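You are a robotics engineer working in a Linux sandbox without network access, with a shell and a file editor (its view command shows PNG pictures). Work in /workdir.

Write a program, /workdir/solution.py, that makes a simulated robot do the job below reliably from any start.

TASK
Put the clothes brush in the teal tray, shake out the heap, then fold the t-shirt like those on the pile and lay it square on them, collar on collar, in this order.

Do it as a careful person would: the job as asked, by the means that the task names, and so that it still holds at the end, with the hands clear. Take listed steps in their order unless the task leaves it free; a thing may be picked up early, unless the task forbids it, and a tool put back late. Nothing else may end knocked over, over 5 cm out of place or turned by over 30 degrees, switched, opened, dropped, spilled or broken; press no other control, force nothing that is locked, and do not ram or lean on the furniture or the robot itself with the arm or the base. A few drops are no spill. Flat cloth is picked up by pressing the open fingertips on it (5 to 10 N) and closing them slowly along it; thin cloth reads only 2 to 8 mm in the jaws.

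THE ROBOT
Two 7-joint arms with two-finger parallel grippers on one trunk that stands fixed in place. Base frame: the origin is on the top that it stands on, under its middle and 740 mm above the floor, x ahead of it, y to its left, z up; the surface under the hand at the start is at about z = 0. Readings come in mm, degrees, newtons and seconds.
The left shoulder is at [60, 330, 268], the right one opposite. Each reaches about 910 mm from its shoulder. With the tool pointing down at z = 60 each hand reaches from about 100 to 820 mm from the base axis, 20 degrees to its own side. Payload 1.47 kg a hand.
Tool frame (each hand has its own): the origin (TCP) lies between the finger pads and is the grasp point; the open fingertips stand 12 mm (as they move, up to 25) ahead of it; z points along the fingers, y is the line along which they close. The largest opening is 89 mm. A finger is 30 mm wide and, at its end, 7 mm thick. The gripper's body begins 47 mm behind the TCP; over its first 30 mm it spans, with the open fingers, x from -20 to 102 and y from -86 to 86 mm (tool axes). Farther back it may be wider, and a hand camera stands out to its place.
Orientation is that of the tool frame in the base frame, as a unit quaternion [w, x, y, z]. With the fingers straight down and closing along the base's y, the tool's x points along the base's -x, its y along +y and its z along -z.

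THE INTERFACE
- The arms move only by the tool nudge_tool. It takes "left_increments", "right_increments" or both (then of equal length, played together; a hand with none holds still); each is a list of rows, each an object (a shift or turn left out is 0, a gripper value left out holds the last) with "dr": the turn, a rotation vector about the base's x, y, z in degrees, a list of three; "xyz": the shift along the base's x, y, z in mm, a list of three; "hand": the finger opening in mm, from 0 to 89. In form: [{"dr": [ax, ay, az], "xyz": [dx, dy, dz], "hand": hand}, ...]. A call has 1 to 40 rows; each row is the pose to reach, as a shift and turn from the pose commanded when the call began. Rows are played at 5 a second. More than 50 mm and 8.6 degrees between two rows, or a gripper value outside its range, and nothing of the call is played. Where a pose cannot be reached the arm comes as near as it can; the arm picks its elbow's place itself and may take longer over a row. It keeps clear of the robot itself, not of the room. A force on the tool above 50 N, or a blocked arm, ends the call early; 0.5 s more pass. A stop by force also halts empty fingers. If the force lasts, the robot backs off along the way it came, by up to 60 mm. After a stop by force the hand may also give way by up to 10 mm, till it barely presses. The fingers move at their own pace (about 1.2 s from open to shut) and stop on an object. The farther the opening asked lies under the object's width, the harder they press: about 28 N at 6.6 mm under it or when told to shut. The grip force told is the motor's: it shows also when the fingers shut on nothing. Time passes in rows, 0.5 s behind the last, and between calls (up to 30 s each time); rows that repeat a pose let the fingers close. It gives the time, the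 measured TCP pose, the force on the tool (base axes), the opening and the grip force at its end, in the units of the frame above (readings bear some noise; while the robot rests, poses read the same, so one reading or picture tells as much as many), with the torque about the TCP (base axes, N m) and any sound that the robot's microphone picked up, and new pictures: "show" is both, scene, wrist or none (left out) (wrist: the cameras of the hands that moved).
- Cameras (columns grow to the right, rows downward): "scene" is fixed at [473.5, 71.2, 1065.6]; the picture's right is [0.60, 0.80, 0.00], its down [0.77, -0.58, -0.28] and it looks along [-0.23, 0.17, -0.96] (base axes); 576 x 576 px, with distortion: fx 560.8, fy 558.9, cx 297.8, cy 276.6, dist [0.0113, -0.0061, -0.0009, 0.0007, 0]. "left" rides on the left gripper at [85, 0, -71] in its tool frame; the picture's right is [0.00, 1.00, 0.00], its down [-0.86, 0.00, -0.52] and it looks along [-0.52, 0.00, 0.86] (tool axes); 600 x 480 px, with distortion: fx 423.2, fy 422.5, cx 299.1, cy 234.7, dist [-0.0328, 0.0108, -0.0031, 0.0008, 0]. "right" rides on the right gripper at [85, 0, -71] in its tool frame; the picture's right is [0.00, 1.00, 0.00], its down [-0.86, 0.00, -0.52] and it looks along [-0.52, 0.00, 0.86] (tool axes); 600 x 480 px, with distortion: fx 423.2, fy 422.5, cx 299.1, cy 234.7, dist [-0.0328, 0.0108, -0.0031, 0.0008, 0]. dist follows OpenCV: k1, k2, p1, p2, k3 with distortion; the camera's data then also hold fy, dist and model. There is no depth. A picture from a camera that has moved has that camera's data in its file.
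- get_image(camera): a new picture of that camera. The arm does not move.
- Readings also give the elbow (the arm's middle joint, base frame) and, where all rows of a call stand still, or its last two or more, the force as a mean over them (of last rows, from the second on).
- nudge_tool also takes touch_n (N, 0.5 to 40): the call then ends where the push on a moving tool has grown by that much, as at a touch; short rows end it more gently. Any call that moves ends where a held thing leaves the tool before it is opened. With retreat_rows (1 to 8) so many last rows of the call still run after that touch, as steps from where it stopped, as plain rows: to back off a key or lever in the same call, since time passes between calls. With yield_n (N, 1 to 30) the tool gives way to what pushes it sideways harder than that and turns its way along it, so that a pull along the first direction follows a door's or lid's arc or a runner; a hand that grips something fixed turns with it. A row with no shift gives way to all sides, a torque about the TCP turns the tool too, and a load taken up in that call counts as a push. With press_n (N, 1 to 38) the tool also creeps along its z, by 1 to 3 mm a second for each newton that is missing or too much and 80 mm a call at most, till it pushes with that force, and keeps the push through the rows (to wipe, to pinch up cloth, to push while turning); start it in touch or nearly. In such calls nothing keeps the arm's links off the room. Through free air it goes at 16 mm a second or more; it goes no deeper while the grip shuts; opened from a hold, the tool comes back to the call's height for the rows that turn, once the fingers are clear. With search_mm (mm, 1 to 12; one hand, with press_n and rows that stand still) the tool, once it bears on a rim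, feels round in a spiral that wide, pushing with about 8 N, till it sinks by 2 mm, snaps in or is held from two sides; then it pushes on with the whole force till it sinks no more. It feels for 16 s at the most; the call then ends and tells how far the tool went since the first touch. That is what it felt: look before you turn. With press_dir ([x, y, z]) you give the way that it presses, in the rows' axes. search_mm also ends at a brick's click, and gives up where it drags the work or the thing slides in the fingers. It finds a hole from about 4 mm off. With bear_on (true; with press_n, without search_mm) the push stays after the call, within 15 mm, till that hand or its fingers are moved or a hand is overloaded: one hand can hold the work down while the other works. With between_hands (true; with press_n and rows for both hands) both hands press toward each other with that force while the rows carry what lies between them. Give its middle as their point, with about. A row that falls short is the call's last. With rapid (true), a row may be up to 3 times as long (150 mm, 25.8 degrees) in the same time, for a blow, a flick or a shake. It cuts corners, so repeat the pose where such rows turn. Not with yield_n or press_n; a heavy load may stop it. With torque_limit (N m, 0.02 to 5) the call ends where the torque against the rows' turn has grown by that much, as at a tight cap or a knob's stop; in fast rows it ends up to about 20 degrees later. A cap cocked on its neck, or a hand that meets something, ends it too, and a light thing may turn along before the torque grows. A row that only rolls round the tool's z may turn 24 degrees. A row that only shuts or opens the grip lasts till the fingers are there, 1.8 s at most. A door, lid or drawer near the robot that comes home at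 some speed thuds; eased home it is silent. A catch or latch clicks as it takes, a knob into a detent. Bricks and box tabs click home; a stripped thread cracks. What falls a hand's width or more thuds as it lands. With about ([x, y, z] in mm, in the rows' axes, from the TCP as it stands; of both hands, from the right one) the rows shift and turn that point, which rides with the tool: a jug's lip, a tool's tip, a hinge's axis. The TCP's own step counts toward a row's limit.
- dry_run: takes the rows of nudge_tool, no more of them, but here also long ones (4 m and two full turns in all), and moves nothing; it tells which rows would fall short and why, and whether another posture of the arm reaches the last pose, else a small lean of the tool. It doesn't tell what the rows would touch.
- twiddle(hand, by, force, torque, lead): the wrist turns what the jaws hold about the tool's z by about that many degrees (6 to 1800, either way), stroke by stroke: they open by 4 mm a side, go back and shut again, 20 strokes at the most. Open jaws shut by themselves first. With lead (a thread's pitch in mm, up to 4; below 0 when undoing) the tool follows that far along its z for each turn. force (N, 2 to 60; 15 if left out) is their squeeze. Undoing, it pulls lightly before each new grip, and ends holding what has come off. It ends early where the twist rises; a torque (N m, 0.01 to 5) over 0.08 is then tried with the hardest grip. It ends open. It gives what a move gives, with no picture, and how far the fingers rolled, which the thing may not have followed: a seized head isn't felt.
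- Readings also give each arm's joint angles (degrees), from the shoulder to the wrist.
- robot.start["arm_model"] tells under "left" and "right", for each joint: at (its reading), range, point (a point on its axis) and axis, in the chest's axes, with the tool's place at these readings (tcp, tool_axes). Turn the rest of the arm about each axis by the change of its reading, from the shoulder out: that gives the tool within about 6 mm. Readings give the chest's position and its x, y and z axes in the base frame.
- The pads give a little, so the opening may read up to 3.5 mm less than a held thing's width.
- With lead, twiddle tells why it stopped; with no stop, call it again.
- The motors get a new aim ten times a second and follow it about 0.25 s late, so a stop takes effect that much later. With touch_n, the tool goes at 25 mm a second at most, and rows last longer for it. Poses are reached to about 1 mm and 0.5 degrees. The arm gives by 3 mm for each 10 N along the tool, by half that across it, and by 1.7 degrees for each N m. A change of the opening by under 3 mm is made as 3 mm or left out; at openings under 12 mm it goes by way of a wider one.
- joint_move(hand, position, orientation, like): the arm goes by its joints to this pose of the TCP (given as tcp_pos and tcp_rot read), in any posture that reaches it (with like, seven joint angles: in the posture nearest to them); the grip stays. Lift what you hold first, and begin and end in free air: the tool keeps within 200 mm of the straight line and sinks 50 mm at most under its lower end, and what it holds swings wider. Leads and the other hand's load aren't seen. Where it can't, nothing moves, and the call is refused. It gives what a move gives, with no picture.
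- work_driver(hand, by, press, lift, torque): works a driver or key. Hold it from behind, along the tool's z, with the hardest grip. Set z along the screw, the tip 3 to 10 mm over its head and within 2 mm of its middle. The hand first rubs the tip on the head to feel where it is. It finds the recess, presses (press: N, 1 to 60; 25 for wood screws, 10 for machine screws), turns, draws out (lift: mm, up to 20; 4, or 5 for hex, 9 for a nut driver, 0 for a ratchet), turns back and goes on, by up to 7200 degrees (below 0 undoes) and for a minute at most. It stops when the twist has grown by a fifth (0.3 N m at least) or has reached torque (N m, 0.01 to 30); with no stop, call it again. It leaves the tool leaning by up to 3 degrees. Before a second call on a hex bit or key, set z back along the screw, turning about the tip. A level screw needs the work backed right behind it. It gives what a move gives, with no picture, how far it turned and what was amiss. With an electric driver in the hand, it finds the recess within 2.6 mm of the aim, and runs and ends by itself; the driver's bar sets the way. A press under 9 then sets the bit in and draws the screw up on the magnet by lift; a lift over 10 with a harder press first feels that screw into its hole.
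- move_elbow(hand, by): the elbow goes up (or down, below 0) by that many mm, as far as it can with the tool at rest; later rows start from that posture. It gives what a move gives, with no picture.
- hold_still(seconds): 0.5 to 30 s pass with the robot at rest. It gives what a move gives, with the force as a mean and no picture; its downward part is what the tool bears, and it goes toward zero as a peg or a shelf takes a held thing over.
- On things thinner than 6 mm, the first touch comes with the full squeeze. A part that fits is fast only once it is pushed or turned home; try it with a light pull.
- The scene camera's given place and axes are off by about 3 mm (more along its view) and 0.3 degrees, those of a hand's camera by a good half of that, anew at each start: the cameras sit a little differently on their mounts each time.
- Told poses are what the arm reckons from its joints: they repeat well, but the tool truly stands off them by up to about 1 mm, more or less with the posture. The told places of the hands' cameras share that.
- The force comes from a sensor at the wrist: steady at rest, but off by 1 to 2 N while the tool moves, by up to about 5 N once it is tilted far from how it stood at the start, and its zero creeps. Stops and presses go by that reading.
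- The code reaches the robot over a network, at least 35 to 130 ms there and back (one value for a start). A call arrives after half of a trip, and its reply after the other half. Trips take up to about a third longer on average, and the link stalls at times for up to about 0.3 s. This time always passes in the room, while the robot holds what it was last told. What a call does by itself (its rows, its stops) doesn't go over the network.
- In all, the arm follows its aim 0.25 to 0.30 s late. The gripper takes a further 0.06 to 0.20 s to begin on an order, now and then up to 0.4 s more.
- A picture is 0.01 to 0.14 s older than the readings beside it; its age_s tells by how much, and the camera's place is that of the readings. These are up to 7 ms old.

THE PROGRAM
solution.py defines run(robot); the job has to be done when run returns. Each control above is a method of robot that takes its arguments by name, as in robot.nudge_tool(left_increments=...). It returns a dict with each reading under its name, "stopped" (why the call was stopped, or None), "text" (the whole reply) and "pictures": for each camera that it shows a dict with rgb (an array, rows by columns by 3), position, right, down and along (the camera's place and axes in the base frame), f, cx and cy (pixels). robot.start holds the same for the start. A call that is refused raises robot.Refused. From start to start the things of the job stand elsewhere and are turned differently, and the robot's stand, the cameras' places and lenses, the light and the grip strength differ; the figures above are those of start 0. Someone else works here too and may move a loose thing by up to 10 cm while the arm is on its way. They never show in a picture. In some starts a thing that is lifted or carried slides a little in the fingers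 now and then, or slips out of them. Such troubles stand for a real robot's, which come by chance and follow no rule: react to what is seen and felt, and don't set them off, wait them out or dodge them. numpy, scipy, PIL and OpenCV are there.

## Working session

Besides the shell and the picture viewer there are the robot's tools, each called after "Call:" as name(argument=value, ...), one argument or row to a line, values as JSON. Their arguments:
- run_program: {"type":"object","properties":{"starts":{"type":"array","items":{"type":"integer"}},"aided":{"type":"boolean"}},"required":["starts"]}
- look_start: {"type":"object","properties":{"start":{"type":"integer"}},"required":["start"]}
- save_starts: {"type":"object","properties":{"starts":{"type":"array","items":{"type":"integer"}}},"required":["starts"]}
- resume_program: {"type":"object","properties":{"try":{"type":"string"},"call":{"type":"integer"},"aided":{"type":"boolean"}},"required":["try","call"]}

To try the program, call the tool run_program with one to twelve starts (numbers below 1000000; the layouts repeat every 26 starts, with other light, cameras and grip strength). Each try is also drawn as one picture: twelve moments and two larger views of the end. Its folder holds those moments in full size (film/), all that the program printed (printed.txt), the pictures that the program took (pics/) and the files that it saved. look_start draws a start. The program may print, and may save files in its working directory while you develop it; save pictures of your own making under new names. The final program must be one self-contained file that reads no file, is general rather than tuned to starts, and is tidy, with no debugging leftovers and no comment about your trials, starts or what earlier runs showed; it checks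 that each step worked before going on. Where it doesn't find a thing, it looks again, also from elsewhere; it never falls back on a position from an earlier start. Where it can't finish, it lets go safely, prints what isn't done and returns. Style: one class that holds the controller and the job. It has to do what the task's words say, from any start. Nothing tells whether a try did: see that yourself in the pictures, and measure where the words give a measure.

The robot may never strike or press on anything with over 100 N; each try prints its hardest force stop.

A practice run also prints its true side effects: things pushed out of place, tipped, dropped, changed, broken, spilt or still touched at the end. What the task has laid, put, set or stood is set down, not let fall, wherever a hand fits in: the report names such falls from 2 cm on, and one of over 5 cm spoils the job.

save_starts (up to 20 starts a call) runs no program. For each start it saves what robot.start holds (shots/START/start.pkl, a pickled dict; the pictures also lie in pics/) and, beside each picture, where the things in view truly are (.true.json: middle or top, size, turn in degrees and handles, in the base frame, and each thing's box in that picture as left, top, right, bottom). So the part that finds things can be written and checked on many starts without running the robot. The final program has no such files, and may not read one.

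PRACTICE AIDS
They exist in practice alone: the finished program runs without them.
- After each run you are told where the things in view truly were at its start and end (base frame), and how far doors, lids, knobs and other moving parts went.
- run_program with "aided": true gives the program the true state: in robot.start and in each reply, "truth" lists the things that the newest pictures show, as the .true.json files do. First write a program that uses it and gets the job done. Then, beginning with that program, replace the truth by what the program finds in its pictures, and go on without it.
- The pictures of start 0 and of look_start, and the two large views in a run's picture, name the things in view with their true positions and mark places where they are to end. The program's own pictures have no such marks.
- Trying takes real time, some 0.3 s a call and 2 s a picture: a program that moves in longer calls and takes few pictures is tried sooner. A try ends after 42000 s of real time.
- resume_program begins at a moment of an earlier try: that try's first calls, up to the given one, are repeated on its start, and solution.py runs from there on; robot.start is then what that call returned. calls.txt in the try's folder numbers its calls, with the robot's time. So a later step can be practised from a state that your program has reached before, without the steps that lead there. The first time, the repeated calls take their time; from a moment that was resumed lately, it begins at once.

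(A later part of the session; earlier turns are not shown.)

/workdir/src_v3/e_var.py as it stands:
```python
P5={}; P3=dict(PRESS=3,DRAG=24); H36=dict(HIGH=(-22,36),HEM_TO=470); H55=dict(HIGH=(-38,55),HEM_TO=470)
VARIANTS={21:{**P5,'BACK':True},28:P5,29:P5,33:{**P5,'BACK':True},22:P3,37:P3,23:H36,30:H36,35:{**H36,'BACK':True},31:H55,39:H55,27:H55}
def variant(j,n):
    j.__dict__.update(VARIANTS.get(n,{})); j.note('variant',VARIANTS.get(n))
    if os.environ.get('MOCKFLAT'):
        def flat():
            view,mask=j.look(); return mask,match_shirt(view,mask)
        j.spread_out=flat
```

```bash
cd /workdir && ls && wc -l src/*.py && cat mk.sh && cat src/a_head.py
```

```text
__pycache__
base.py
exp.py
exp005.py
fake.py
fv.py
kin.py
mk.sh
mock.py
pics
rd.py
runs
shots
solution.py
src
src_v1
src_v2
src_v3
start0
sv.py
sv2.py
t1.py
t10.py
t11.py
t12.py
t2.py
t3.py
t4.py
t5.py
t6.py
t7.py
t8.py
t9.py
tf.py
tfit.py
tk.py
tm.py
tmp
tools.py
tv.py
  148 src/a_head.py
  286 src/b_see.py
  629 src/c_job.py
   62 src/d_dev.py
    8 src/e_var.py
   25 src/x_exp.py
 1158 total
cd /workdir && cat src/a_head.py src/b_see.py src/c_job.py src/d_dev.py src/e_var.py > solution.py
"""Put the brush in its tray, shake out the t-shirt, fold it and lay it on the pile.

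Lengths are in mm and angles in degrees, in the base frame. All seeing is done in top views: the
hand cameras' pictures, projected on a level plane and scaled so that the bare table reads white.
"""
import contextlib
import itertools
import re

import cv2
import numpy as np
from scipy.ndimage import map_coordinates
from scipy.spatial.transform import Rotation

HANDS = ("left", "right")
OTHER = {"left": "right", "right": "left"}
SIDE = {"left": 1, "right": -1}
SHOULDER = {"left": np.array([60.0, 330.0, 268.0]), "right": np.array([60.0, -330.0, 268.0])}
OUTWARD = {"left": -90, "right": -270}                  # yaws that put each camera on its own side
ASIDE = {"left": (370, 420), "right": (370, -420)}      # where a hand waits

TIP = 24.5                          # the fingertips stand this far ahead of the TCP
PILE_TOP = 50

CELL = 2.0                          # size of a top view's pixel
CORNER = np.array([40.0, -440.0])   # place of a top view's first pixel
GRID = np.stack(np.meshgrid(np.arange(40, 680, CELL), np.arange(-440, 820, CELL)), -1)

# The flat shirt, as (up from the hem, to the left of its middle line).
HEM_CORNER, ARMPIT, CUFF, SHOULDER_END = np.array([(0, 172), (282, 176), (360, 270), (435, 149.0)])
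MIRROR = np.array([1, -1])
HALF = np.array([(0, 0), HEM_CORNER, ARMPIT, (268, 208), CUFF, SHOULDER_END, (470, 68), (482, 56), (465, 25)])
SHIRT = np.vstack([HALF, HALF[::-1] * MIRROR])
PRINT = np.array([(272, -20), (272, 20), (300, 29), (340, 20), (382, 0), (340, -20), (300, -29)])
SEAMS = [np.array(seam) * (1, side) for side in (1, -1) for seam in (
    [(18, 0), (18, 165)], [ARMPIT, (320, 150), (370, 143), SHOULDER_END], [(465, 72), (450, 45), (446, 0)])]
HEM_LINE, SIDE_LINE = np.array([(50, 172), HEM_CORNER, (0, 0)]), np.array([(20, 172), (260, 176)])
SHOULDER_LINE, CUFF_LINE = np.array([(420, 173), SHOULDER_END, (455, 103)]), np.array([(330, 250), CUFF, (378, 241)])
LOWER_BODY = np.array([(150, 174), HEM_CORNER, HEM_CORNER * MIRROR, (150, -174)])
COLLAR_LINE, COLLAR = np.array([SHOULDER_END, (465, 80)]), 476
SHIRT_AREA = 172000.0


# ---------------------------------------------------------------- geometry

def unit(v):
    return np.asarray(v, float) / max(np.linalg.norm(v), 1e-9)


def left_of(v):
    """The vector turned by a quarter turn, anticlockwise."""
    return np.array([-v[1], v[0]])


def heading(v):
    return np.degrees(np.arctan2(v[1], v[0]))


def direction(angle):
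    return np.array([np.cos(np.radians(angle)), np.sin(np.radians(angle))])


def wrap(angle, period=360):
    return (angle + period / 2) % period - period / 2


def tilt(lean):
    """The turn that swings a downward tool toward the level vector lean, by its length."""
    return Rotation.from_rotvec([lean[1], -lean[0], 0], degrees=True)


def attitude(yaw, lean):
    return tilt(lean) * Rotation.from_euler("yz", [180, yaw], degrees=True)


def bearing(hand, point):
    return heading(np.asarray(point[:2]) - SHOULDER[hand][:2])


def lean_to_reach(hand, point):
    """The least lean with which the hand gets to a point far from or close to its shoulder."""
    offset = np.asarray(point, float) - SHOULDER[hand]
    radius = np.hypot(*offset[:2])
    if radius < 220:
        return unit(offset[:2]) * (radius - 220) / 4.7
    angles = np.radians(np.arange(0, 91))
    along = radius * np.sin(angles) - offset[2] * np.cos(angles) - 247 - TIP
    across = np.abs(radius * np.cos(angles) + offset[2] * np.sin(angles)) - 76
    wrist = np.hypot(along, across)
    return unit(offset[:2]) * (np.argmax(wrist < 615) if wrist.min() < 615 else wrist.argmin())


def level_line(hand, point, wish):
    """The closing line nearest to wish on which both fingertips touch, however the hand must lean."""
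    lean = lean_to_reach(hand, np.r_[point, 0])
    lines = (direction(heading(wish) + turn) for turn in sorted(range(-90, 91, 3), key=abs))
    return next(line for line in lines if abs(line @ lean) < 4)


def choose_yaws(points, closings, turn=0.0, ends=None, beside=None):
    """Yaws for closing along these lines that suit the wrists and keep the cameras apart.

    The hands go on to the points ends, turning by turn on the way; beside is where an idle hand is.
    """
    ends = ends or points

    def cost(yaws):
        twists = [abs(yaws[h] + t - bearing(h, p[h]) + 180) for h in points
                  for p, t in ((points, 0), (ends, turn))]
        total = sum(twist + 20 * max(0, twist - 165) for twist in twists)
        if len(points) == 2:
            left, right = ([points[h] - k * direction(yaws[h]) for k in (0, 85)] for h in HANDS)
            gap = min(np.linalg.norm(a - b) for a in left for b in right)
            total += 100 * max(0, 125 - gap)
        elif beside is not None:
            total += sum(100 * max(0, 140 - np.linalg.norm(points[h] - 85 * direction(yaws[h]) - beside))
                         for h in points)
        return total

    options = [wrap(heading(closings[h]) - 90, 180) + np.arange(-540, 181, 180) for h in points]
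    return min((dict(zip(points, yaws)) for yaws in itertools.product(*options)), key=cost)


def each(hands=HANDS, step=70, hold=0, **goal):
    """A leg with the same goal for these hands; a value may also be given per hand, as a dict."""
    leg = {h: {k: v[h] if isinstance(v, dict) else v for k, v in goal.items()} for h in hands}
    return {**leg, "step": step, "hold": hold}


def pair(middle, angle, span):
    """Places of two hands, span apart about middle; angle points from the right to the left."""
    return {h: np.asarray(middle) + SIDE[h] * span / 2 * direction(angle) for h in HANDS}


def assignments(ends):
    """The ways to give an edge's two ends to the hands without crossing the arms."""
    ways = sorted((dict(zip(HANDS, order)) for order in (ends, ends[::-1])),
                  key=lambda way: way["right"][1] - way["left"][1])
    return [way for way in ways if abs(wrap(heading(way["left"] - way["right"]) - 90)) < 112
            and all(140 < np.linalg.norm(way[h] - SHOULDER[h][:2]) < 790
                    and np.linalg.norm(way[h] - SHOULDER[OTHER[h]][:2]) > 185 for h in HANDS)]


def airing_place(angle):
    """Where two hands hold the shirt up: toward the nearer hand's side, to keep the arms apart."""
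    return np.array([400, -20 - 80 * np.cos(np.radians(angle))])
```

```bash
cd /workdir && cat src/c_job.py | sed -n 1,420p
```

```text
# ---------------------------------------------------------------- the robot and its job

class ShirtFolder:
    """Moves the arms and does the job. A step that fails raises RuntimeError."""

    ROWS = 30                         # the most rows in one call
    ROUNDS = 12                       # the most regrasps to get the shirt open
    ATTEMPTS = 4                      # how often the folding is begun at the most
    LAST_CALL = 750                   # no step is repeated after so many seconds
    PRESS, DRAG, HEM_TO = 5, 34, 464

    def __init__(self, robot):
        self.robot = robot
        self.reading = robot.start
        self.aim = {h: self.pose(h) for h in HANDS}
        self.unloaded = {h: np.zeros(3) for h in HANDS}
        self.pile = None
        self.shaken = False
        self.leeway = 0               # mm added to the limits of the checks; grows with each attempt

    def note(self, *words):
        pass

    # ------------------------------------------------------------ moving

    def pose(self, hand):
        """The measured pose, in the form of an aim: x, y, z of the fingertips, yaw, lean x, lean y."""
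        w, x, y, z = self.reading[hand + "_tcp_rot"]
        turn = Rotation.from_quat([x, y, z, w])
        fingers = turn.apply([0, 0, 1.0])
        tips = self.reading[hand + "_tcp_pos"] + TIP * fingers
        lean = unit(fingers[:2]) * np.degrees(np.arctan2(np.hypot(*fingers[:2]), -fingers[2]))
        yaw = heading((tilt(lean).inv() * turn).apply([-1.0, 0, 0]))
        middle = bearing(hand, tips) - 180
        return np.r_[tips, middle + wrap(yaw - middle), lean]

    def force(self, hand):
        return np.array(self.reading[hand + "_force"]) - self.unloaded[hand]

    def holds_cloth(self, hand):
        return 1.2 < self.reading[hand + "_opening"] < 24

    def path(self, legs, most_turn):
        """The rows of these legs: per hand that moves, a list of (aim, opening or None)."""
        hands = [h for h in HANDS if any(h in leg for leg in legs)]
        now = {h: self.aim[h] for h in hands}
        rows = {h: [] for h in hands}
        for leg in legs:
            goals, count = {}, 1
            for hand in hands:
                wish, goal = leg.get(hand, {}), now[hand].copy()
                goal[:2] = wish.get("at", goal[:2])
                goal[2] = wish.get("z", goal[2])
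                if "at" in wish or "z" in wish:
                    middle = bearing(hand, goal) - 180
                    goal[3] = np.clip(wish.get("yaw", goal[3]), middle - 170, middle + 170)
                    goal[4:] = lean_to_reach(hand, goal[:3]) + wish.get("lean", 0)
                change = goal - now[hand]
                count = max(count, np.linalg.norm(change[:3]) / leg.get("step", 70),
                            np.linalg.norm(change[3:]) / most_turn)
                goals[hand] = goal
            count = int(np.ceil(count))
            for hand in hands:
                way = np.linspace(now[hand], goals[hand], count + 1)[1:]
                rows[hand] += zip([*way, *[goals[hand]] * leg.get("hold", 0)],
                                  itertools.chain([leg.get(hand, {}).get("opening")], itertools.repeat(None)))
            now = goals
        return rows

    def increments(self, hand, rows):
        """These rows as the robot takes them: shifts and turns of the TCP from the present aim."""
        start = attitude(self.aim[hand][3], self.aim[hand][4:])
        origin = self.aim[hand][:3] - start.apply([0, 0, TIP])
        increments, turn = [], np.zeros(3)
        for aim, opening in rows:
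            goal = attitude(aim[3], aim[4:])
            least = (goal * start.inv()).as_rotvec(degrees=True)
            turn = min(least, least - 360 * unit(least), key=lambda way: np.linalg.norm(way - turn))
            increments.append({"xyz": (aim[:3] - goal.apply([0, 0, TIP]) - origin).tolist(), "dr": turn.tolist(),
                               **({} if opening is None else {"hand": float(opening)})})
        return increments

    def move(self, *legs, show="none", touch=None):
        """Play legs one after the other; with touch, return whether a touch ended them.

        A leg maps a hand to its goal (at, z, yaw, lean, opening; what is left out stays) and may
        give step (mm a row) and hold (rows to wait at its end).
        """
        rows = self.path(legs, 6 if touch else 18)
        options = {"touch_n": touch} if touch else {"rapid": True}
        while left := min(map(len, rows.values()), default=0):
            count = min(left, self.ROWS)
            options.update({h + "_increments": self.increments(h, rows[h][:count]) for h in rows})
            try:
                self.reading = self.robot.nudge_tool(show=show if count == left else "none", **options)
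            except self.robot.Refused as refusal:
                self.reading = self.robot.hold_still(seconds=0.5)
                self.aim.update({h: self.pose(h) for h in rows})
                raise RuntimeError(f"a move was refused: {refusal}") from None
            short = re.search(r"out of reach.*?row (\d+)", self.reading["text"])
            count = np.clip(int(short[1]), 1, count) if short else count
            off = max(np.linalg.norm(self.pose(h)[:3] - rows[h][count - 1][0][:3]) for h in rows)
            ended = self.reading["stopped"] or (off > 30 and "out of reach")
            self.aim.update({h: self.pose(h) if ended or short else rows[h][count - 1][0] for h in rows})
            if ended and touch:
                return True
            if ended:
                raise RuntimeError(f"a move ended early: {ended}")
            rows = {h: rows[h][count:] for h in rows}
        return False

    def can_reach(self, *legs):
        """Whether the arms could play these legs; nothing moves."""
        rows = self.path([{**leg, "step": 150, "hold": 0} for leg in legs], 30)
        reply = self.robot.dry_run(**{h + "_increments": self.increments(h, rows[h][:40]) for h in rows})
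        return "fall short" not in reply["text"]

    def swing(self, hand, place, z, yaw):
        """Take a free hand there by its joints, into the posture with the elbow straight up."""
        x, y, z_part, w = attitude(yaw, (0, 0)).as_quat()
        toward = -SIDE[hand] * bearing(hand, place)
        posture = [toward, -15, 0, 105, 0, 90, toward + SIDE[hand] * (yaw + 180)]
        with contextlib.suppress(self.robot.Refused):
            self.reading = self.robot.joint_move(hand=hand, position=[*map(float, place), float(z + TIP)],
                                                 orientation=[w, x, y, z_part], like=[*map(float, posture)])
        self.aim[hand] = self.pose(hand)

    def watch(self, places, z=490, yaws=OUTWARD, opening=89):
        """Take the hands' cameras to these places and return their pictures."""
        rise = {h: max(self.aim[h][2], 130) for h in places}
        self.move(each(places, 100, z=rise), each(places, 110, 2, at=places, z=z, yaw=yaws, opening=opening),
                  show="wrist")
        for hand in places:
            self.aim[hand] = self.pose(hand)
            self.unloaded[hand] = np.array(self.reading[hand + "_force"])
        return [self.reading["pictures"][h] for h in places]

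    def stand_aside(self, hands):
        """Open these hands and take them to their own sides; by the joints, if the straight way is barred."""
        try:
            self.move(each(hands, 30, z={h: self.aim[h][2] + 8 for h in hands}, opening=60, hold=2))
            self.watch({h: ASIDE[h] for h in hands}, 380)
        except RuntimeError:
            for hand in hands * 2:
                self.swing(hand, ASIDE[hand], 380, OUTWARD[hand])

    # ------------------------------------------------------------ the brush

    def search(self, what, finder, order):
        """Look along the table from several places until finder finds the thing."""
        for x, y in itertools.product((400, 490, 310), order):
            found = finder(self.watch({"left" if y > 0 else "right": (x, y)}, 450))
            if found:
                return found
        raise RuntimeError(f"the {what} is nowhere to be seen")

    def support(self, point):
        """The height of what a thing at this point lies on."""
        along, across = abs(in_frame(self.pile["frame"], point))
        return PILE_TOP if along < self.pile["length"] / 2 and across < self.pile["width"] / 2 else 0

    def find_pile(self):
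        self.pile = self.search("pile", see_pile, (545, 620, 470))

    def holds_brush(self):
        return 28 < self.reading["left_opening"] < 42

    def pick_brush(self):
        brush = self.search("brush", see_brush, (420, 270, 680, -300))
        base = self.support(brush["middle"])
        for z in (150, 125, 125):
            yaw = wrap(heading(brush["axis"]), 180) - 180
            closer = see_brush(self.watch({"left": brush["middle"]}, base + z, yaw, 70), base)
            if not closer:
                raise RuntimeError("the brush has moved")
            brush, shift = closer, np.linalg.norm(closer["middle"] - brush["middle"])
            if shift < 12:
                break
        yaw = wrap(heading(brush["axis"]), 180) - 180
        self.move(each(["left"], at=brush["middle"], yaw=yaw, z=base + 85), each(["left"], 25, z=base + 42))
        if self.move(each(["left"], 10, z=base + 13), touch=5):
            raise RuntimeError("the fingers met something above the brush")
        self.move(each(["left"], opening=25))
        if not self.holds_brush():
            self.move(each(["left"], opening=60))
            raise RuntimeError("the brush is not in the fingers")
        self.move(each(["left"], 40, z=base + 110))

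    def set_brush_down(self, tray):
        for _ in range(3):
            yaw = wrap(heading(tray["axis"]), 180) - 180
            beside = tray["middle"] - 45 * direction(yaw) + 125 * left_of(direction(yaw))
            tray = see_tray(self.watch({"left": beside}, 230, yaw, None)) or tray
            yaw = wrap(heading(tray["axis"]), 180) - 180
            self.move(each(["left"], at=tray["middle"], yaw=yaw, z=100), each(["left"], 25, z=46))
            self.move(each(["left"], 8, z=17.5), touch=5)
            if self.aim["left"][2] < 25:
                break
        self.move(each(["left"], opening=46), each(["left"], 30, z=60))

    def put_brush_away(self):
        self.watch({"right": (370, -300)})
        self.find_pile()
        tray = None
        for _ in range(6):
            try:
                if not (tray and self.holds_brush()):
                    tray = self.search("tray", see_tray, (680, 760, 590))
                    if lies_in(see_brush([self.reading["pictures"]["left"]], 4), tray):
                        return
                    self.pick_brush()
                self.set_brush_down(tray)
            except RuntimeError as trouble:
                self.note("trouble", trouble)
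        raise RuntimeError("the brush is not in the tray")

    # ------------------------------------------------------------ handling cloth

    def look(self):
        """A top view of the work place and the shirt's mask in it."""
        for x in (370, 440, 300):
            places = {"left": (x, 260), "right": (x, -300)}
            view = top_view(self.watch(places), 5)
            for hand in HANDS:
                if abs(self.reading[hand + "_joint angles"][2]) > 50:   # the elbow has swung aside
                    self.swing(hand, places[hand], 490, OUTWARD[hand])
                    self.note("swung", hand, np.array(self.reading[hand + "_joint angles"]))
            parts = blobs(cloth_mask(view) & (GRID[..., 1] < self.pile["middle"][1] - 140))
            if parts and parts[0].sum() * CELL ** 2 > 0.06 * SHIRT_AREA:
                return view, parts[0]
        raise RuntimeError("the t-shirt is nowhere to be seen")

    def feel_down(self, hands, force, floor):
        """Lower these hands until they touch; return the heights at which they press with this force."""
        for _ in range(6):
            loose = [h for h in hands if self.force(h)[2] < 2 and self.aim[h][2] > floor]
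            if loose:
                self.move(each(loose, z={h: self.aim[h][2] - 3.5 for h in loose}))
        self.note("pressed")
        return {h: self.aim[h][2] + np.clip(0.3 * (self.force(h)[2] - force), -1.5, 8) for h in hands}

    @staticmethod
    def approach(held, lines, yaws, top=3, opening=40):
        """The legs that set the open fingers on cloth this high, one of them on the point held."""
        middles = {h: held[h] - opening / 2 * lines[h] for h in held}
        return [each(held, 100, at=middles, z=top + 110, yaw=yaws, opening=opening),
                each(held, 40, z=top + 32), each(held, 16, z=top), each(held, z=top - 3)]

    def pinch(self, held, lines, yaws, top=3, opening=40):
        """Pinch flat cloth: both fingertips press on it, then one slides up to the other along the line."""
        for _ in range(2):
            self.move(*self.approach(held, lines, yaws, top, opening))
            heights = self.feel_down(held, 5, top - 20)
            self.move(each(held, z=heights), each(held, 7.5, 2, at=held, opening=0))
            self.note("pinched")
            held = {h: held[h] + 10 * lines[h] for h in held if not self.holds_cloth(h)}
            if not held:
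                return
        raise RuntimeError("the fingers caught no cloth")

    def pinch_corner(self, hand, point, outward, top=3):
        """Pinch a corner or a tail of the heap across its width, and lift it a little."""
        lines = {hand: level_line(hand, point, left_of(outward))}
        held = {hand: point + 22 * lines[hand]}
        self.pinch(held, lines, choose_yaws(held, lines, beside=self.aim[OTHER[hand]][:2]), top, 44)
        self.move(each([hand], 40, z=top + 110))
        self.check_hold([hand])

    def check_hold(self, hands=HANDS):
        if not all(map(self.holds_cloth, hands)):
            raise RuntimeError("the cloth is not in the fingers")

    def release(self, onward, hands=HANDS, stroke=45, rise=0):
        """Open the fingers while going onward, and stroke the cloth's edge flat with them."""
        def leg(step, way, up, **more):
            return each(hands, step, at={h: self.aim[h][:2] + way * np.asarray(onward) for h in hands},
                        z={h: self.aim[h][2] + up for h in hands}, **more)

        self.check_hold(hands)
        self.move(leg(7, 20, 0, opening=40), leg(13, stroke, rise), leg(35, stroke, 65))

    def let_go(self):
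        """Lay down on the mat whatever cloth the hands hold up, and take them out of the way."""
        holding = [h for h in HANDS if self.holds_cloth(h) and self.aim[h][2] > 45]
        self.stand_aside([h for h in HANDS if h not in holding])
        if holding:
            span = min(np.linalg.norm(self.aim["left"][:2] - self.aim["right"][:2]), 500) * (len(holding) - 1)
            with contextlib.suppress(RuntimeError):
                self.move(each(holding, z=480), each(holding, at=pair((480, -20), 90, span)),
                          each(holding, 50, at=pair((290, -20), 90, span), z=15))
            self.stand_aside(holding)

    # ------------------------------------------------------------ shaking out and spreading

    def hang_and_catch(self, hand):
        """Shake what one hand holds, trail it over the mat and pinch its far end with the other."""
        other, side = OTHER[hand], SIDE[hand]
        shake = [{hand: dict(z=200), other: dict(z=max(self.aim[other][2], 200), opening=89)},
                 {hand: dict(at=(390, -side * 60), z=640, yaw=OUTWARD[hand]), "step": 80,
                  other: dict(at=(370, -side * 440), z=380, yaw=OUTWARD[other])},
                 *[each([hand], 140, z=z) for z in (550, 640, 550, 640)]]
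        for size in (1, 0.55):        # what hangs short is trailed on a shorter and lower way
            self.move(*shake, each([hand], 50, at=(390, -20 - side * (430 * size - 300)), z=595 * size),
                      each([hand], 55, at=(390, -20 - side * (220 * size - 300)), z=350 * size),
                      {hand: dict(at=(390, -20 + side * 300), z=190 * size ** 2), "step": 55,
                       other: dict(at=(370, -20 - side * 230), z=395)}, show="wrist")
            self.check_hold([hand])
            holder = self.aim[hand][:2]
            view = top_view([self.reading["pictures"][other]], 6)
            parts = blobs(cloth_mask(view) & (side * GRID[..., 1] < side * holder[1] - 90))
            if parts:
                cloth = GRID[parts[0]]
                point = grip_point(parts[0], cloth[np.linalg.norm(cloth - holder, axis=1).argmax()])
                self.note("tail", view, parts[0], [point])
                if np.linalg.norm(point - holder) > 200 * size ** 0.3:
                    return self.pinch_corner(other, point, point - holder)
            shake = [each([hand], z=330)]
        raise RuntimeError("no end of the t-shirt lies on the table")

    def shake_out(self, mask):
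        """Lift the heap by a corner, shake it, work round to holding two far ends, and lay it down."""
        edge = outline(mask)
        indices, turn = corners(edge, 7)
        handy = (abs(edge[:, 0] - 380) < 205) & (abs(edge[:, 1]) < 270)
        corner = edge[max(indices, key=lambda i: turn[i] + 200 * handy[i], default=turn.argmax())]
        hand, point = "right" if corner[1] < 120 else "left", grip_point(mask, corner)
        self.move(each([OTHER[hand]], 110, at=ASIDE[OTHER[hand]]))
        self.pinch_corner(hand, point, corner - point)
        self.hang_and_catch(hand)
        self.hang_and_catch(OTHER[hand])
        span = np.linalg.norm(self.aim["left"][:3] - self.aim["right"][:3])
        self.move(each(z=200), each(step=80, hold=1, at=pair(airing_place(90), 90, span), z=490))
        self.lay(self.stretch(90, span))

    def stretch(self, angle, span):
        """Draw the raised hands apart until the cloth between them is taut; return their span."""
        while True:
            self.check_hold()
            pull = (self.force("right") - self.force("left"))[:2] @ direction(angle) / 2
            self.note("stretch", round(span), round(pull, 1))
            if pull > 1.8 or span > 600:
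                return span - min(6 + 3 * pull, 25)
            span += 30 if pull < 0.5 else 18
            self.move(each(at=pair(airing_place(angle), angle, span)))

    def lay(self, span, middle=-20, near=None):
        """Shake what both hands hold and draw it onto the table over the far edge."""
        beside = 330 - span / 2 - abs(middle)
        near = near or max(195, 60 + np.sqrt(max(215 ** 2 - beside ** 2, 0)))

        def at(x, z, step, hold=0):
            return each(step=step, hold=hold, at=pair((x, middle), 90, span), z=z)

        self.move(at(470, 510, 140), at(350, 470, 140, 1), at(470, 510, 140, 1), at(350, 470, 140, 1),
                  at(600, 490, 70), at(680, 440, 60), at(680, 230, 70, 1), at(near + 170, 95, 55), at(near, 7, 40))
        self.release((-1, 0))

    def lay_sideways(self, span, angle, end):
        """Lay what both hands hold along the table, so that the held edge runs away from the robot."""
        way = -1 if angle > 90 else 1

        def at(y, z, step):
            return each(step=step, at=pair((385, way * y), angle, span), z=z)

        self.move(at(-250, 490, 60), at(end - 130, 150, 55), at(end, 7, 40))
        self.release((0, way))

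    def lift_edge(self, mask, ends, angle):
        """Pinch an edge's ends (per hand), raise it, turn it to this angle and stretch it.

        Returns the hands' span, or None if the arms cannot do it; then nothing has moved.
        """
        points = {h: grip_point(mask, ends[h]) for h in HANDS}
        line = points["left"] - points["right"]
        inward = left_of(line) * np.sign(left_of(line) @ (GRID[mask].mean(0) - points["left"]))
        lines = {h: level_line(h, points[h], inward) for h in HANDS}
        held = {h: points[h] + 14 * lines[h] for h in HANDS}
        middle, line = (held["left"] + held["right"]) / 2, held["left"] - held["right"]
        turn, span = wrap(angle - heading(line)), np.linalg.norm(line)
        yaws = choose_yaws(held, lines, turn, pair((250, -20), angle, span))
        raising = [each(step=80, at=pair(middle + k * (airing_place(angle) - middle), angle - (1 - k) * turn, span),
                        z=130 + 360 * k, yaw={h: yaws[h] + k * turn for h in HANDS}) for k in np.linspace(0, 1, 5)]
        if span < 160 or not self.can_reach(*self.approach(held, lines, yaws), *raising):
            return None
        self.pinch(held, lines, yaws)
        self.move(*raising, each(hold=1))
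        return self.stretch(angle, span)

    def regrasp(self, mask, frame, face_up, name, ends):
        """Lift the shirt by this edge and lay it down again; return how, or None if out of reach.

        It comes to lie face down by its hem only with its left side in the left hand. If the hands
        cannot take it so, it is laid sideways, from where they can take it either way round.
        """
        ways = assignments(ends)
        for way in ways:
            if name == "side" or (in_frame(frame, way["left"])[1] > 0) != face_up:
                if span := self.lift_edge(mask, way, 90):
                    self.lay(span, *{"hem": (0, 175), "shoulders": (0, 160), "side": ()}[name])
                    return name
        for way in ways:
            angle = 180 if way["left"][0] < way["right"][0] else 0
            if name != "side" and (span := self.lift_edge(mask, way, angle)):
                self.lay_sideways(span, angle, 175 if name == "hem" else 215)
                return "sideways" if name == "hem" else name
        return None

    def lies_open(self, view, mask, frame, patience):
        """Whether the shirt lies flat and face down, sleeves out, with its hem toward the robot."""
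        cloth = in_frame(frame, GRID[mask])
        sleeves = cloth[abs(cloth[:, 0] - 360) < 80, 1]
        return (frame[1][0] > 0.985 and abs(frame[0][1]) < 50 and not shows_front(view, mask, frame)
                and misfit(mask, frame, [HEM_LINE, SIDE_LINE, COLLAR_LINE]) < 15 * patience
                and min(sleeves.max(), -sleeves.min()) > 235 - 40 * patience
                and roughness(view, mask, frame) < patience)

    def spread_out(self):
        """Shake out the heap and regrasp the shirt until it lies open; return its mask and frame."""
```

```bash
cd /workdir && sed -n 420,640p src/c_job.py; echo ------; cat src/d_dev.py; echo -----; cat src/e_var.py
```

```text
        """Shake out the heap and regrasp the shirt until it lies open; return its mask and frame."""
        last, regrasps = None, 0
        for count in range(self.ROUNDS):
            view, mask = self.look()
            frame = match_shirt(view, mask)
            face_up = shows_front(view, mask, frame)
            edges = sorted(clear_edges(mask, frame), key=lambda edge: edge[0] + 25 * (edge[1] == last))
            self.note("state", view, mask, edges[0][2], edges[0][1], np.round(edges[0][0]), frame)
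            if self.shaken and self.lies_open(view, mask, frame, max(1, 0.6 + count / 10)):
                return mask, frame
            if self.reading["t"] > self.LAST_CALL + 200:
                break
            try:
                done = (self.regrasp(mask, frame, face_up, name, ends)
                        for doubt, name, ends in edges if self.shaken and doubt < 80 and regrasps < 6)
                last, regrasps = next(filter(None, done), None), regrasps + 1
                if not last:
                    self.shake_out(mask)
                    self.shaken, regrasps = True, 0
            except RuntimeError as trouble:
                self.note("trouble", trouble)
                self.let_go()
        raise RuntimeError("the t-shirt does not lie open")

    # ------------------------------------------------------------ folding

    def turn_over(self, held, inward, ways, landings, rise, **pinch):
        """Pinch these points, carry each its way inward in an arc, and stroke it flat there."""
        lines = {h: inward for h in held}
        self.pinch(held, lines, choose_yaws(held, lines), **pinch)
        self.move(*[each(held, 45, at={h: held[h] + inward * ways[h] / 2 * (1 - np.cos(angle)) for h in held},
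                         z={h: landings[h] + 0.38 * ways[h] * np.sin(angle) for h in held})
                    for angle in np.radians((35, 70, 105, 140, 165, 180))])
        self.note("landed")
        self.release(inward, held, 38, rise)

    def fold_in(self, mask, frame, side, tips, landings):
        """Fold the cloth at these points of its edge (per hand) in to the pile's width."""
        inward = -side * left_of(frame[1])
        held = {h: grip_point(mask, tip) + 14 * inward for h, tip in tips.items()}
        for hand in held:
            while np.linalg.norm(held[hand] - SHOULDER[OTHER[hand]][:2]) < 203:   # clear of the other arm's foot
                held[hand] = held[hand] + 3 * frame[1]
        ways = {h: max(2 * side * in_frame(frame, held[h])[1] - self.pile["width"] - 16, 20) for h in held}
        self.turn_over(held, inward, ways, landings, 2)

    def fold_sides(self, mask, frame):
        """Fold both sides in, sleeves and all; return the mask of the strip."""
        for hand, landing in zip(HANDS, (10, 17)):
            side, other = SIDE[hand], OTHER[hand]
            tips = {hand: outermost(mask, frame, side, 300, 440),
                    other: from_frame(frame, *HEM_CORNER * (1, side) + (-8, side * 8))}
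            self.fold_in(mask, frame, side, tips, {hand: landing, other: 9})
            view, mask = self.look()
            self.note("side", view, mask, [], frame)
        for hand in HANDS * 2:
            tip = outermost(mask, frame, SIDE[hand], 0, 500)
            if abs(in_frame(frame, tip)[1]) > self.pile["width"] / 2 + 24:
                self.fold_in(mask, frame, SIDE[hand], {hand: tip}, {hand: 14})
                view, mask = self.look()
                self.note("tucked", view, mask, [], frame)
        self.check_sides(mask, frame)
        return mask

    def check_sides(self, mask, frame):
        """The upper half, which will show, must have the pile's width, with the collar in the middle."""
        sides = profile(in_frame(frame, GRID[mask]), 0, range(280, 430, 20)) * (-1, 1)
        error = abs(sides - self.pile["width"] / 2 - 3).max()
        self.note("sides", error)
        if not error < 20 + self.leeway:
            raise RuntimeError("the t-shirt's sides are not folded straight")

    def fold_in_half(self, mask, frame):
        """Lay the hem on the shoulders."""
        cloth = in_frame(frame, GRID[mask])
        right, left = np.nanmedian(profile(cloth, 0, (20, 30, 40)), 0)
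        middle, half = (left + right) / 2, max((left - right) / 2 - 22, 72)
        stations = {h: middle + SIDE[h] * half for h in HANDS}
        hem = np.nanmedian(profile(cloth, 1, range(-70, 71, 14))[:, 0])
        edges = {h: profile(cloth, 1, [stations[h]], 12)[0, 0] for h in HANDS}
        if not all(abs(edge) < 50 for edge in edges.values()):
            raise RuntimeError("the hem is not where it was laid")
        grips = {h: max(edges[h], hem) + 26 for h in HANDS}
        self.turn_over({h: from_frame(frame, grips[h], stations[h]) for h in HANDS}, frame[1],
                       {h: self.HEM_TO + (edges[h] + hem) / 2 - 2 * grips[h] for h in HANDS},
                       {h: 19 for h in HANDS}, 4, top=6, opening=44)

    # ------------------------------------------------------------ stacking

    def plan_grips(self, frame):
        """Check the folded shirt; return the places by its fold where the hands are to hold it."""
        view, mask = self.look()
        self.note("packet", view, mask, [], frame)
        self.check_sides(mask, frame)
        cloth = in_frame(frame, GRID[mask])
        right, left = np.median(profile(cloth, 0, range(280, 430, 15)), 0)
        middle, half = (left + right) / 2, max((left - right) / 2 - 22, 76)
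        stations = middle + np.array([half, -half])
        folds = profile(cloth, 1, stations, 10)[:, 0]
        self.note("plan", folds, stations, cloth[:, 0].max())
        if not (abs(folds - 248).max() < 22 + self.leeway and abs(folds[0] - folds[1]) < 24 + self.leeway):
            raise RuntimeError("the t-shirt is not folded in half squarely")
        return {h: np.array([fold + 32, station]) for h, fold, station in zip(HANDS, folds, stations)}

    def scoop(self, held, up, yaws, opening=46):
        """Rest one fingertip of each hand on the folded shirt and bring the other up to it from below."""
        def leg(gap, step, rise=0, **more):
            slope = min(np.degrees(np.arcsin(9.5 / (gap + 7))), 14)
            run, fall = direction(slope)
            z = max(8, (gap + 7) * fall - 1.5) - gap / 2 * fall - (gap - 18) ** 2 / 440
            return each(step=step, at={h: held[h] - up * gap / 2 * run for h in HANDS}, z=z + rise, yaw=yaws,
                        lean=slope * up * (1 - rise / 120), **more)

        self.move(leg(opening, 100, 120, opening=opening), leg(opening, 40, 30), leg(opening, 15, 3), leg(opening, 15))
        self.note("pressed")
        self.move(*[leg(gap, 15, opening=gap) for gap in range(opening - 6, 11, -6)], leg(7, 15, opening=0, hold=2))
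        self.note("scooped")
        self.check_hold()

    def stack(self, frame):
        """Lift the folded shirt by its fold and lay it face up on the pile, collar end first."""
        grips = self.plan_grips(frame)
        self.find_pile()
        up, axis = frame[1], self.pile["axis"]
        depths = {h: COLLAR - grips[h][0] for h in HANDS}
        centre = np.mean([*grips.values()], 0)
        start = self.pile["middle"] - axis * (COLLAR - centre[0] + 42) / 2

        def over_mat(level, height):
            return each(step=40, at={h: from_frame(frame, COLLAR - level * depths[h], grips[h][1]) for h in HANDS},
                        z={h: 12 + height * depths[h] for h in HANDS}, lean=11 * level * up)

        def over_pile(level, height, step, ahead=0, above=0, hold=0):
            places = {h: from_frame((start, axis), level * depths[h] + ahead, grips[h][1] - centre[1]) for h in HANDS}
            return each(step=step, hold=hold, at=places, z={h: PILE_TOP + height * depths[h] + above for h in HANDS},
                        yaw={h: yaws[h] + turn for h in HANDS})

        held, turn = {h: from_frame(frame, *grips[h]) for h in HANDS}, wrap(heading(axis) - heading(up))
        yaws = choose_yaws(held, {h: up for h in HANDS}, turn, pair(start, heading(left_of(axis)), 160))
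        self.scoop(held, up, yaws)
        self.move(over_mat(0.94, 0.2), over_mat(0.6, 0.68), over_mat(0.15, 0.95), over_mat(0.05, 1.3))
        self.check_hold()
        self.note("lifted")
        self.move(over_pile(0, 1, 40, -22, 40, 3))
        self.note("above")
        self.put_down(over_pile, axis)

    def put_down(self, over_pile, axis):
        self.move(over_pile(0, 1, 20, -22, -12), over_pile(0.5, 0.58, 30), over_pile(0.82, 0.22, 30),
                  over_pile(1, 0, 15, -8, 15))
        self.note("down")
        self.check_hold()
        self.move(each(step=7, hold=1, at={h: self.aim[h][:2] + 18 * axis for h in HANDS}, opening=40))
        self.smooth(axis * self.DRAG)

    def smooth(self, shift):
        """Press on the top half of the shirt on the pile and draw it along, which takes up its slack."""
        heights = self.feel_down(HANDS, self.PRESS, PILE_TOP + 3)
        self.move(each(z=heights), each(step=9, at={h: self.aim[h][:2] + shift for h in HANDS}),
                  each(step=35, z=PILE_TOP + 80))

    def check_stack(self):
        """The shirt must lie smooth and square on the pile, with its print on the pile's print."""
        self.watch({"right": (370, -100)}, 350)
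        view = top_view(self.watch({"left": (self.pile["middle"][0], 545)}, 450), PILE_TOP + 16)
        mask = blobs(morph(cloth_mask(view), cv2.MORPH_OPEN, 8))[0]
        spill = (abs(in_frame(self.pile["frame"], GRID[mask])) - (self.pile["length"] / 2, self.pile["width"] / 2)).max(0)
        shift = in_frame((self.pile["print"], self.pile["axis"]), print_middle(view, mask))
        self.note("final", view, mask, [], self.pile["frame"], spill, shift)
        self.shift = shift
        if not (spill.max() < 24 + self.leeway and abs(shift).max() < 25 + self.leeway):
            raise RuntimeError("the t-shirt does not lie square on the pile")

    def take_back(self):
        """Bring the shirt back from the pile to the mat, unless a part of it lies there."""
        try:
            self.look()
        except RuntimeError:
            self.stand_aside(["right"])
            self.pinch_corner("left", from_frame(self.pile["frame"], -40, -30), self.pile["axis"], PILE_TOP + 16)
            self.let_go()

    def fold_and_stack(self):
        for attempt in range(self.ATTEMPTS):
            try:
                if attempt:
                    self.take_back()
                mask, frame = self.spread_out()
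                self.leeway = 3 * attempt + 100 * (attempt == self.ATTEMPTS - 1 or self.reading["t"] > self.LAST_CALL)
                self.fold_in_half(self.fold_sides(mask, frame), frame)
                self.stack(frame)
                self.leeway = 3 * attempt
                return self.check_stack()
            except RuntimeError as trouble:
                self.note("trouble", trouble)
                if attempt == self.ATTEMPTS - 1 or self.reading["t"] > self.LAST_CALL:
                    raise
                self.let_go()

    def run(self):
        try:
            self.put_brush_away()
            self.fold_and_stack()
        except RuntimeError as trouble:
            self.let_go()
            print("Not done:", trouble)


def run(robot):
    ShirtFolder(robot).run()
------


# ================================================================ development only
import os, time, traceback, pickle
class Spy:
    def __init__(s, robot, dev): s.r=robot; s.dev=dev; s.start=robot.start; s.Refused=robot.Refused; s.n=0
    def shot(s,c='left'):
        p=s.get_image(camera=c)['pictures'][c]; cv2.imwrite('f%03d_%s.jpg'%(s.n,c[0]),np.asarray(p['rgb'])[...,::-1])
    def __getattr__(s, name):
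        def call(**kw):
            if time.time()-s.dev.t0>s.dev.CAP: raise TimeoutError
            if s.dev.film and kw.get('show')=='none': kw['show']='wrist'
            r=getattr(s.r,name)(**kw); s.n+=1
            if s.dev.film and name=='nudge_tool':
                for c,p in r['pictures'].items(): cv2.imwrite('f%03d_%s.jpg'%(s.n,c[0]),np.asarray(p['rgb'])[...,::-1])
            with open('text.txt','a') as f: print('#',s.n,name,'\n',r['text'],file=f)
            return r
        return call
class Dev(ShirtFolder):
    CAP=9600; film=False; HIGH=None; BACK=False
    def __init__(s, robot):
        s.f=open('log.txt','w'); s.t0=time.time(); s.k=0
        super().__init__(Spy(robot,s))
    def fold_sides(s,*a): s.film=True; return super().fold_sides(*a)
    def lies_open(s,view,mask,frame,p):
        s.note('open?',int(shows_front(view,mask,frame)),[round(misfit(mask,frame,[l])) for l in (HEM_LINE,SIDE_LINE,COLLAR_LINE)],round(roughness(view,mask,frame),1))
        return super().lies_open(view,mask,frame,p)
    def put_down(s,over_pile,axis):
        if not s.HIGH: return super().put_down(over_pile,axis)
        ahead,above=s.HIGH
        s.move(over_pile(0,1,20,-22,-12),over_pile(0.5,0.58,30),over_pile(0.7,0.38,30),over_pile(1,0,15,ahead,above))
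        s.note('down'); s.check_hold(); at={h:s.aim[h][:2] for h in HANDS}
        s.move(each(step=7,at={h:at[h]+20*axis for h in HANDS},opening=40),each(step=12,at={h:at[h]+(38-ahead)*axis for h in HANDS},z=PILE_TOP+28))
        s.move(each(step=35,z=PILE_TOP+80))
    def wipe(s,shift):
        fr=s.pile['frame']; at={h:from_frame(fr,75,SIDE[h]*72) for h in HANDS}; yaws=choose_yaws(at,{h:fr[1] for h in HANDS})
        s.move(each(step=100,at=at,z=190,yaw=yaws,opening=30),each(step=40,z=95),each(step=12,z=PILE_TOP+20))
        s.smooth(from_frame((np.zeros(2),fr[1]),*shift))
    def fold_and_stack(s):
        mask,frame=s.spread_out(); s.leeway=100
        s.fold_in_half(s.fold_sides(mask,frame),frame); s.stack(frame); s.check_stack()
        if np.linalg.norm(s.shift)>9:
            s.PRESS=4; s.wipe(-s.shift-4*unit(s.shift)); s.check_stack()
        if s.BACK:
            s.film=False; s.let_go(); s.take_back(); s.spread_out()
    def note(s, what, *a):
        r=s.reading; truth=[t for t in r.get('truth',[]) if 't-shirt' in t['name']]
        if a and isinstance(a[0],np.ndarray) and a[0].ndim==3:
            view,mask,pts=a[:3]; a=a[3:]; s.k+=1
            pickle.dump(dict(what=what,call=s.robot.n,t=r['t'],view=view.astype(np.float16),mask=mask,pts=pts,rest=a,truth=truth,pile=s.pile),open('v%02d.pkl'%s.k,'wb')); a=('v%02d'%s.k,*a)
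        def fmt(x):
            if isinstance(x,(tuple,list)): return '('+' '.join(map(fmt,x))+')'
            if isinstance(x,np.ndarray): return str(np.round(x,2 if abs(x).max()<2 else 0).tolist()).replace('.0,',',').replace('.0]',']').replace(' ','')
            return '%.1f'%x if isinstance(x,float) else str(x)
        print('#%d %.0f/%.0f'%(s.robot.n,r['t'],time.time()-s.t0),what,*map(fmt,a),'|',*['%s %s o%.1f Fz%.1f'%(h[0],fmt(s.pose(h)[:3]),r[h+'_opening'],s.force(h)[2]) for h in HANDS],file=s.f,flush=True)
        if truth: print(s.robot.n,what,truth,file=open('truth.txt','a'))
        if what in ('lifted','above','down') : s.robot.shot('scene')
def run(robot):
    j=Dev(robot); n=int(os.getcwd().split('start')[-1])
    try: variant(j,n); j.run()
    except TimeoutError: print('timeout',file=j.f,flush=True)
    except Exception: traceback.print_exc(file=j.f); j.f.flush(); print('exception')
-----
P5={}; P3=dict(PRESS=3,DRAG=24); H36=dict(HIGH=(-22,36),HEM_TO=470); H55=dict(HIGH=(-38,55),HEM_TO=470)
VARIANTS={21:{**P5,'BACK':True},28:P5,29:P5,33:{**P5,'BACK':True},22:P3,37:P3,23:H36,30:H36,35:{**H36,'BACK':True},31:H55,39:H55,27:H55}
def variant(j,n):
    j.__dict__.update(VARIANTS.get(n,{})); j.note('variant',VARIANTS.get(n))
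    if os.environ.get('MOCKFLAT'):
        def flat():
            view,mask=j.look(); return mask,match_shirt(view,mask)
        j.spread_out=flat
```

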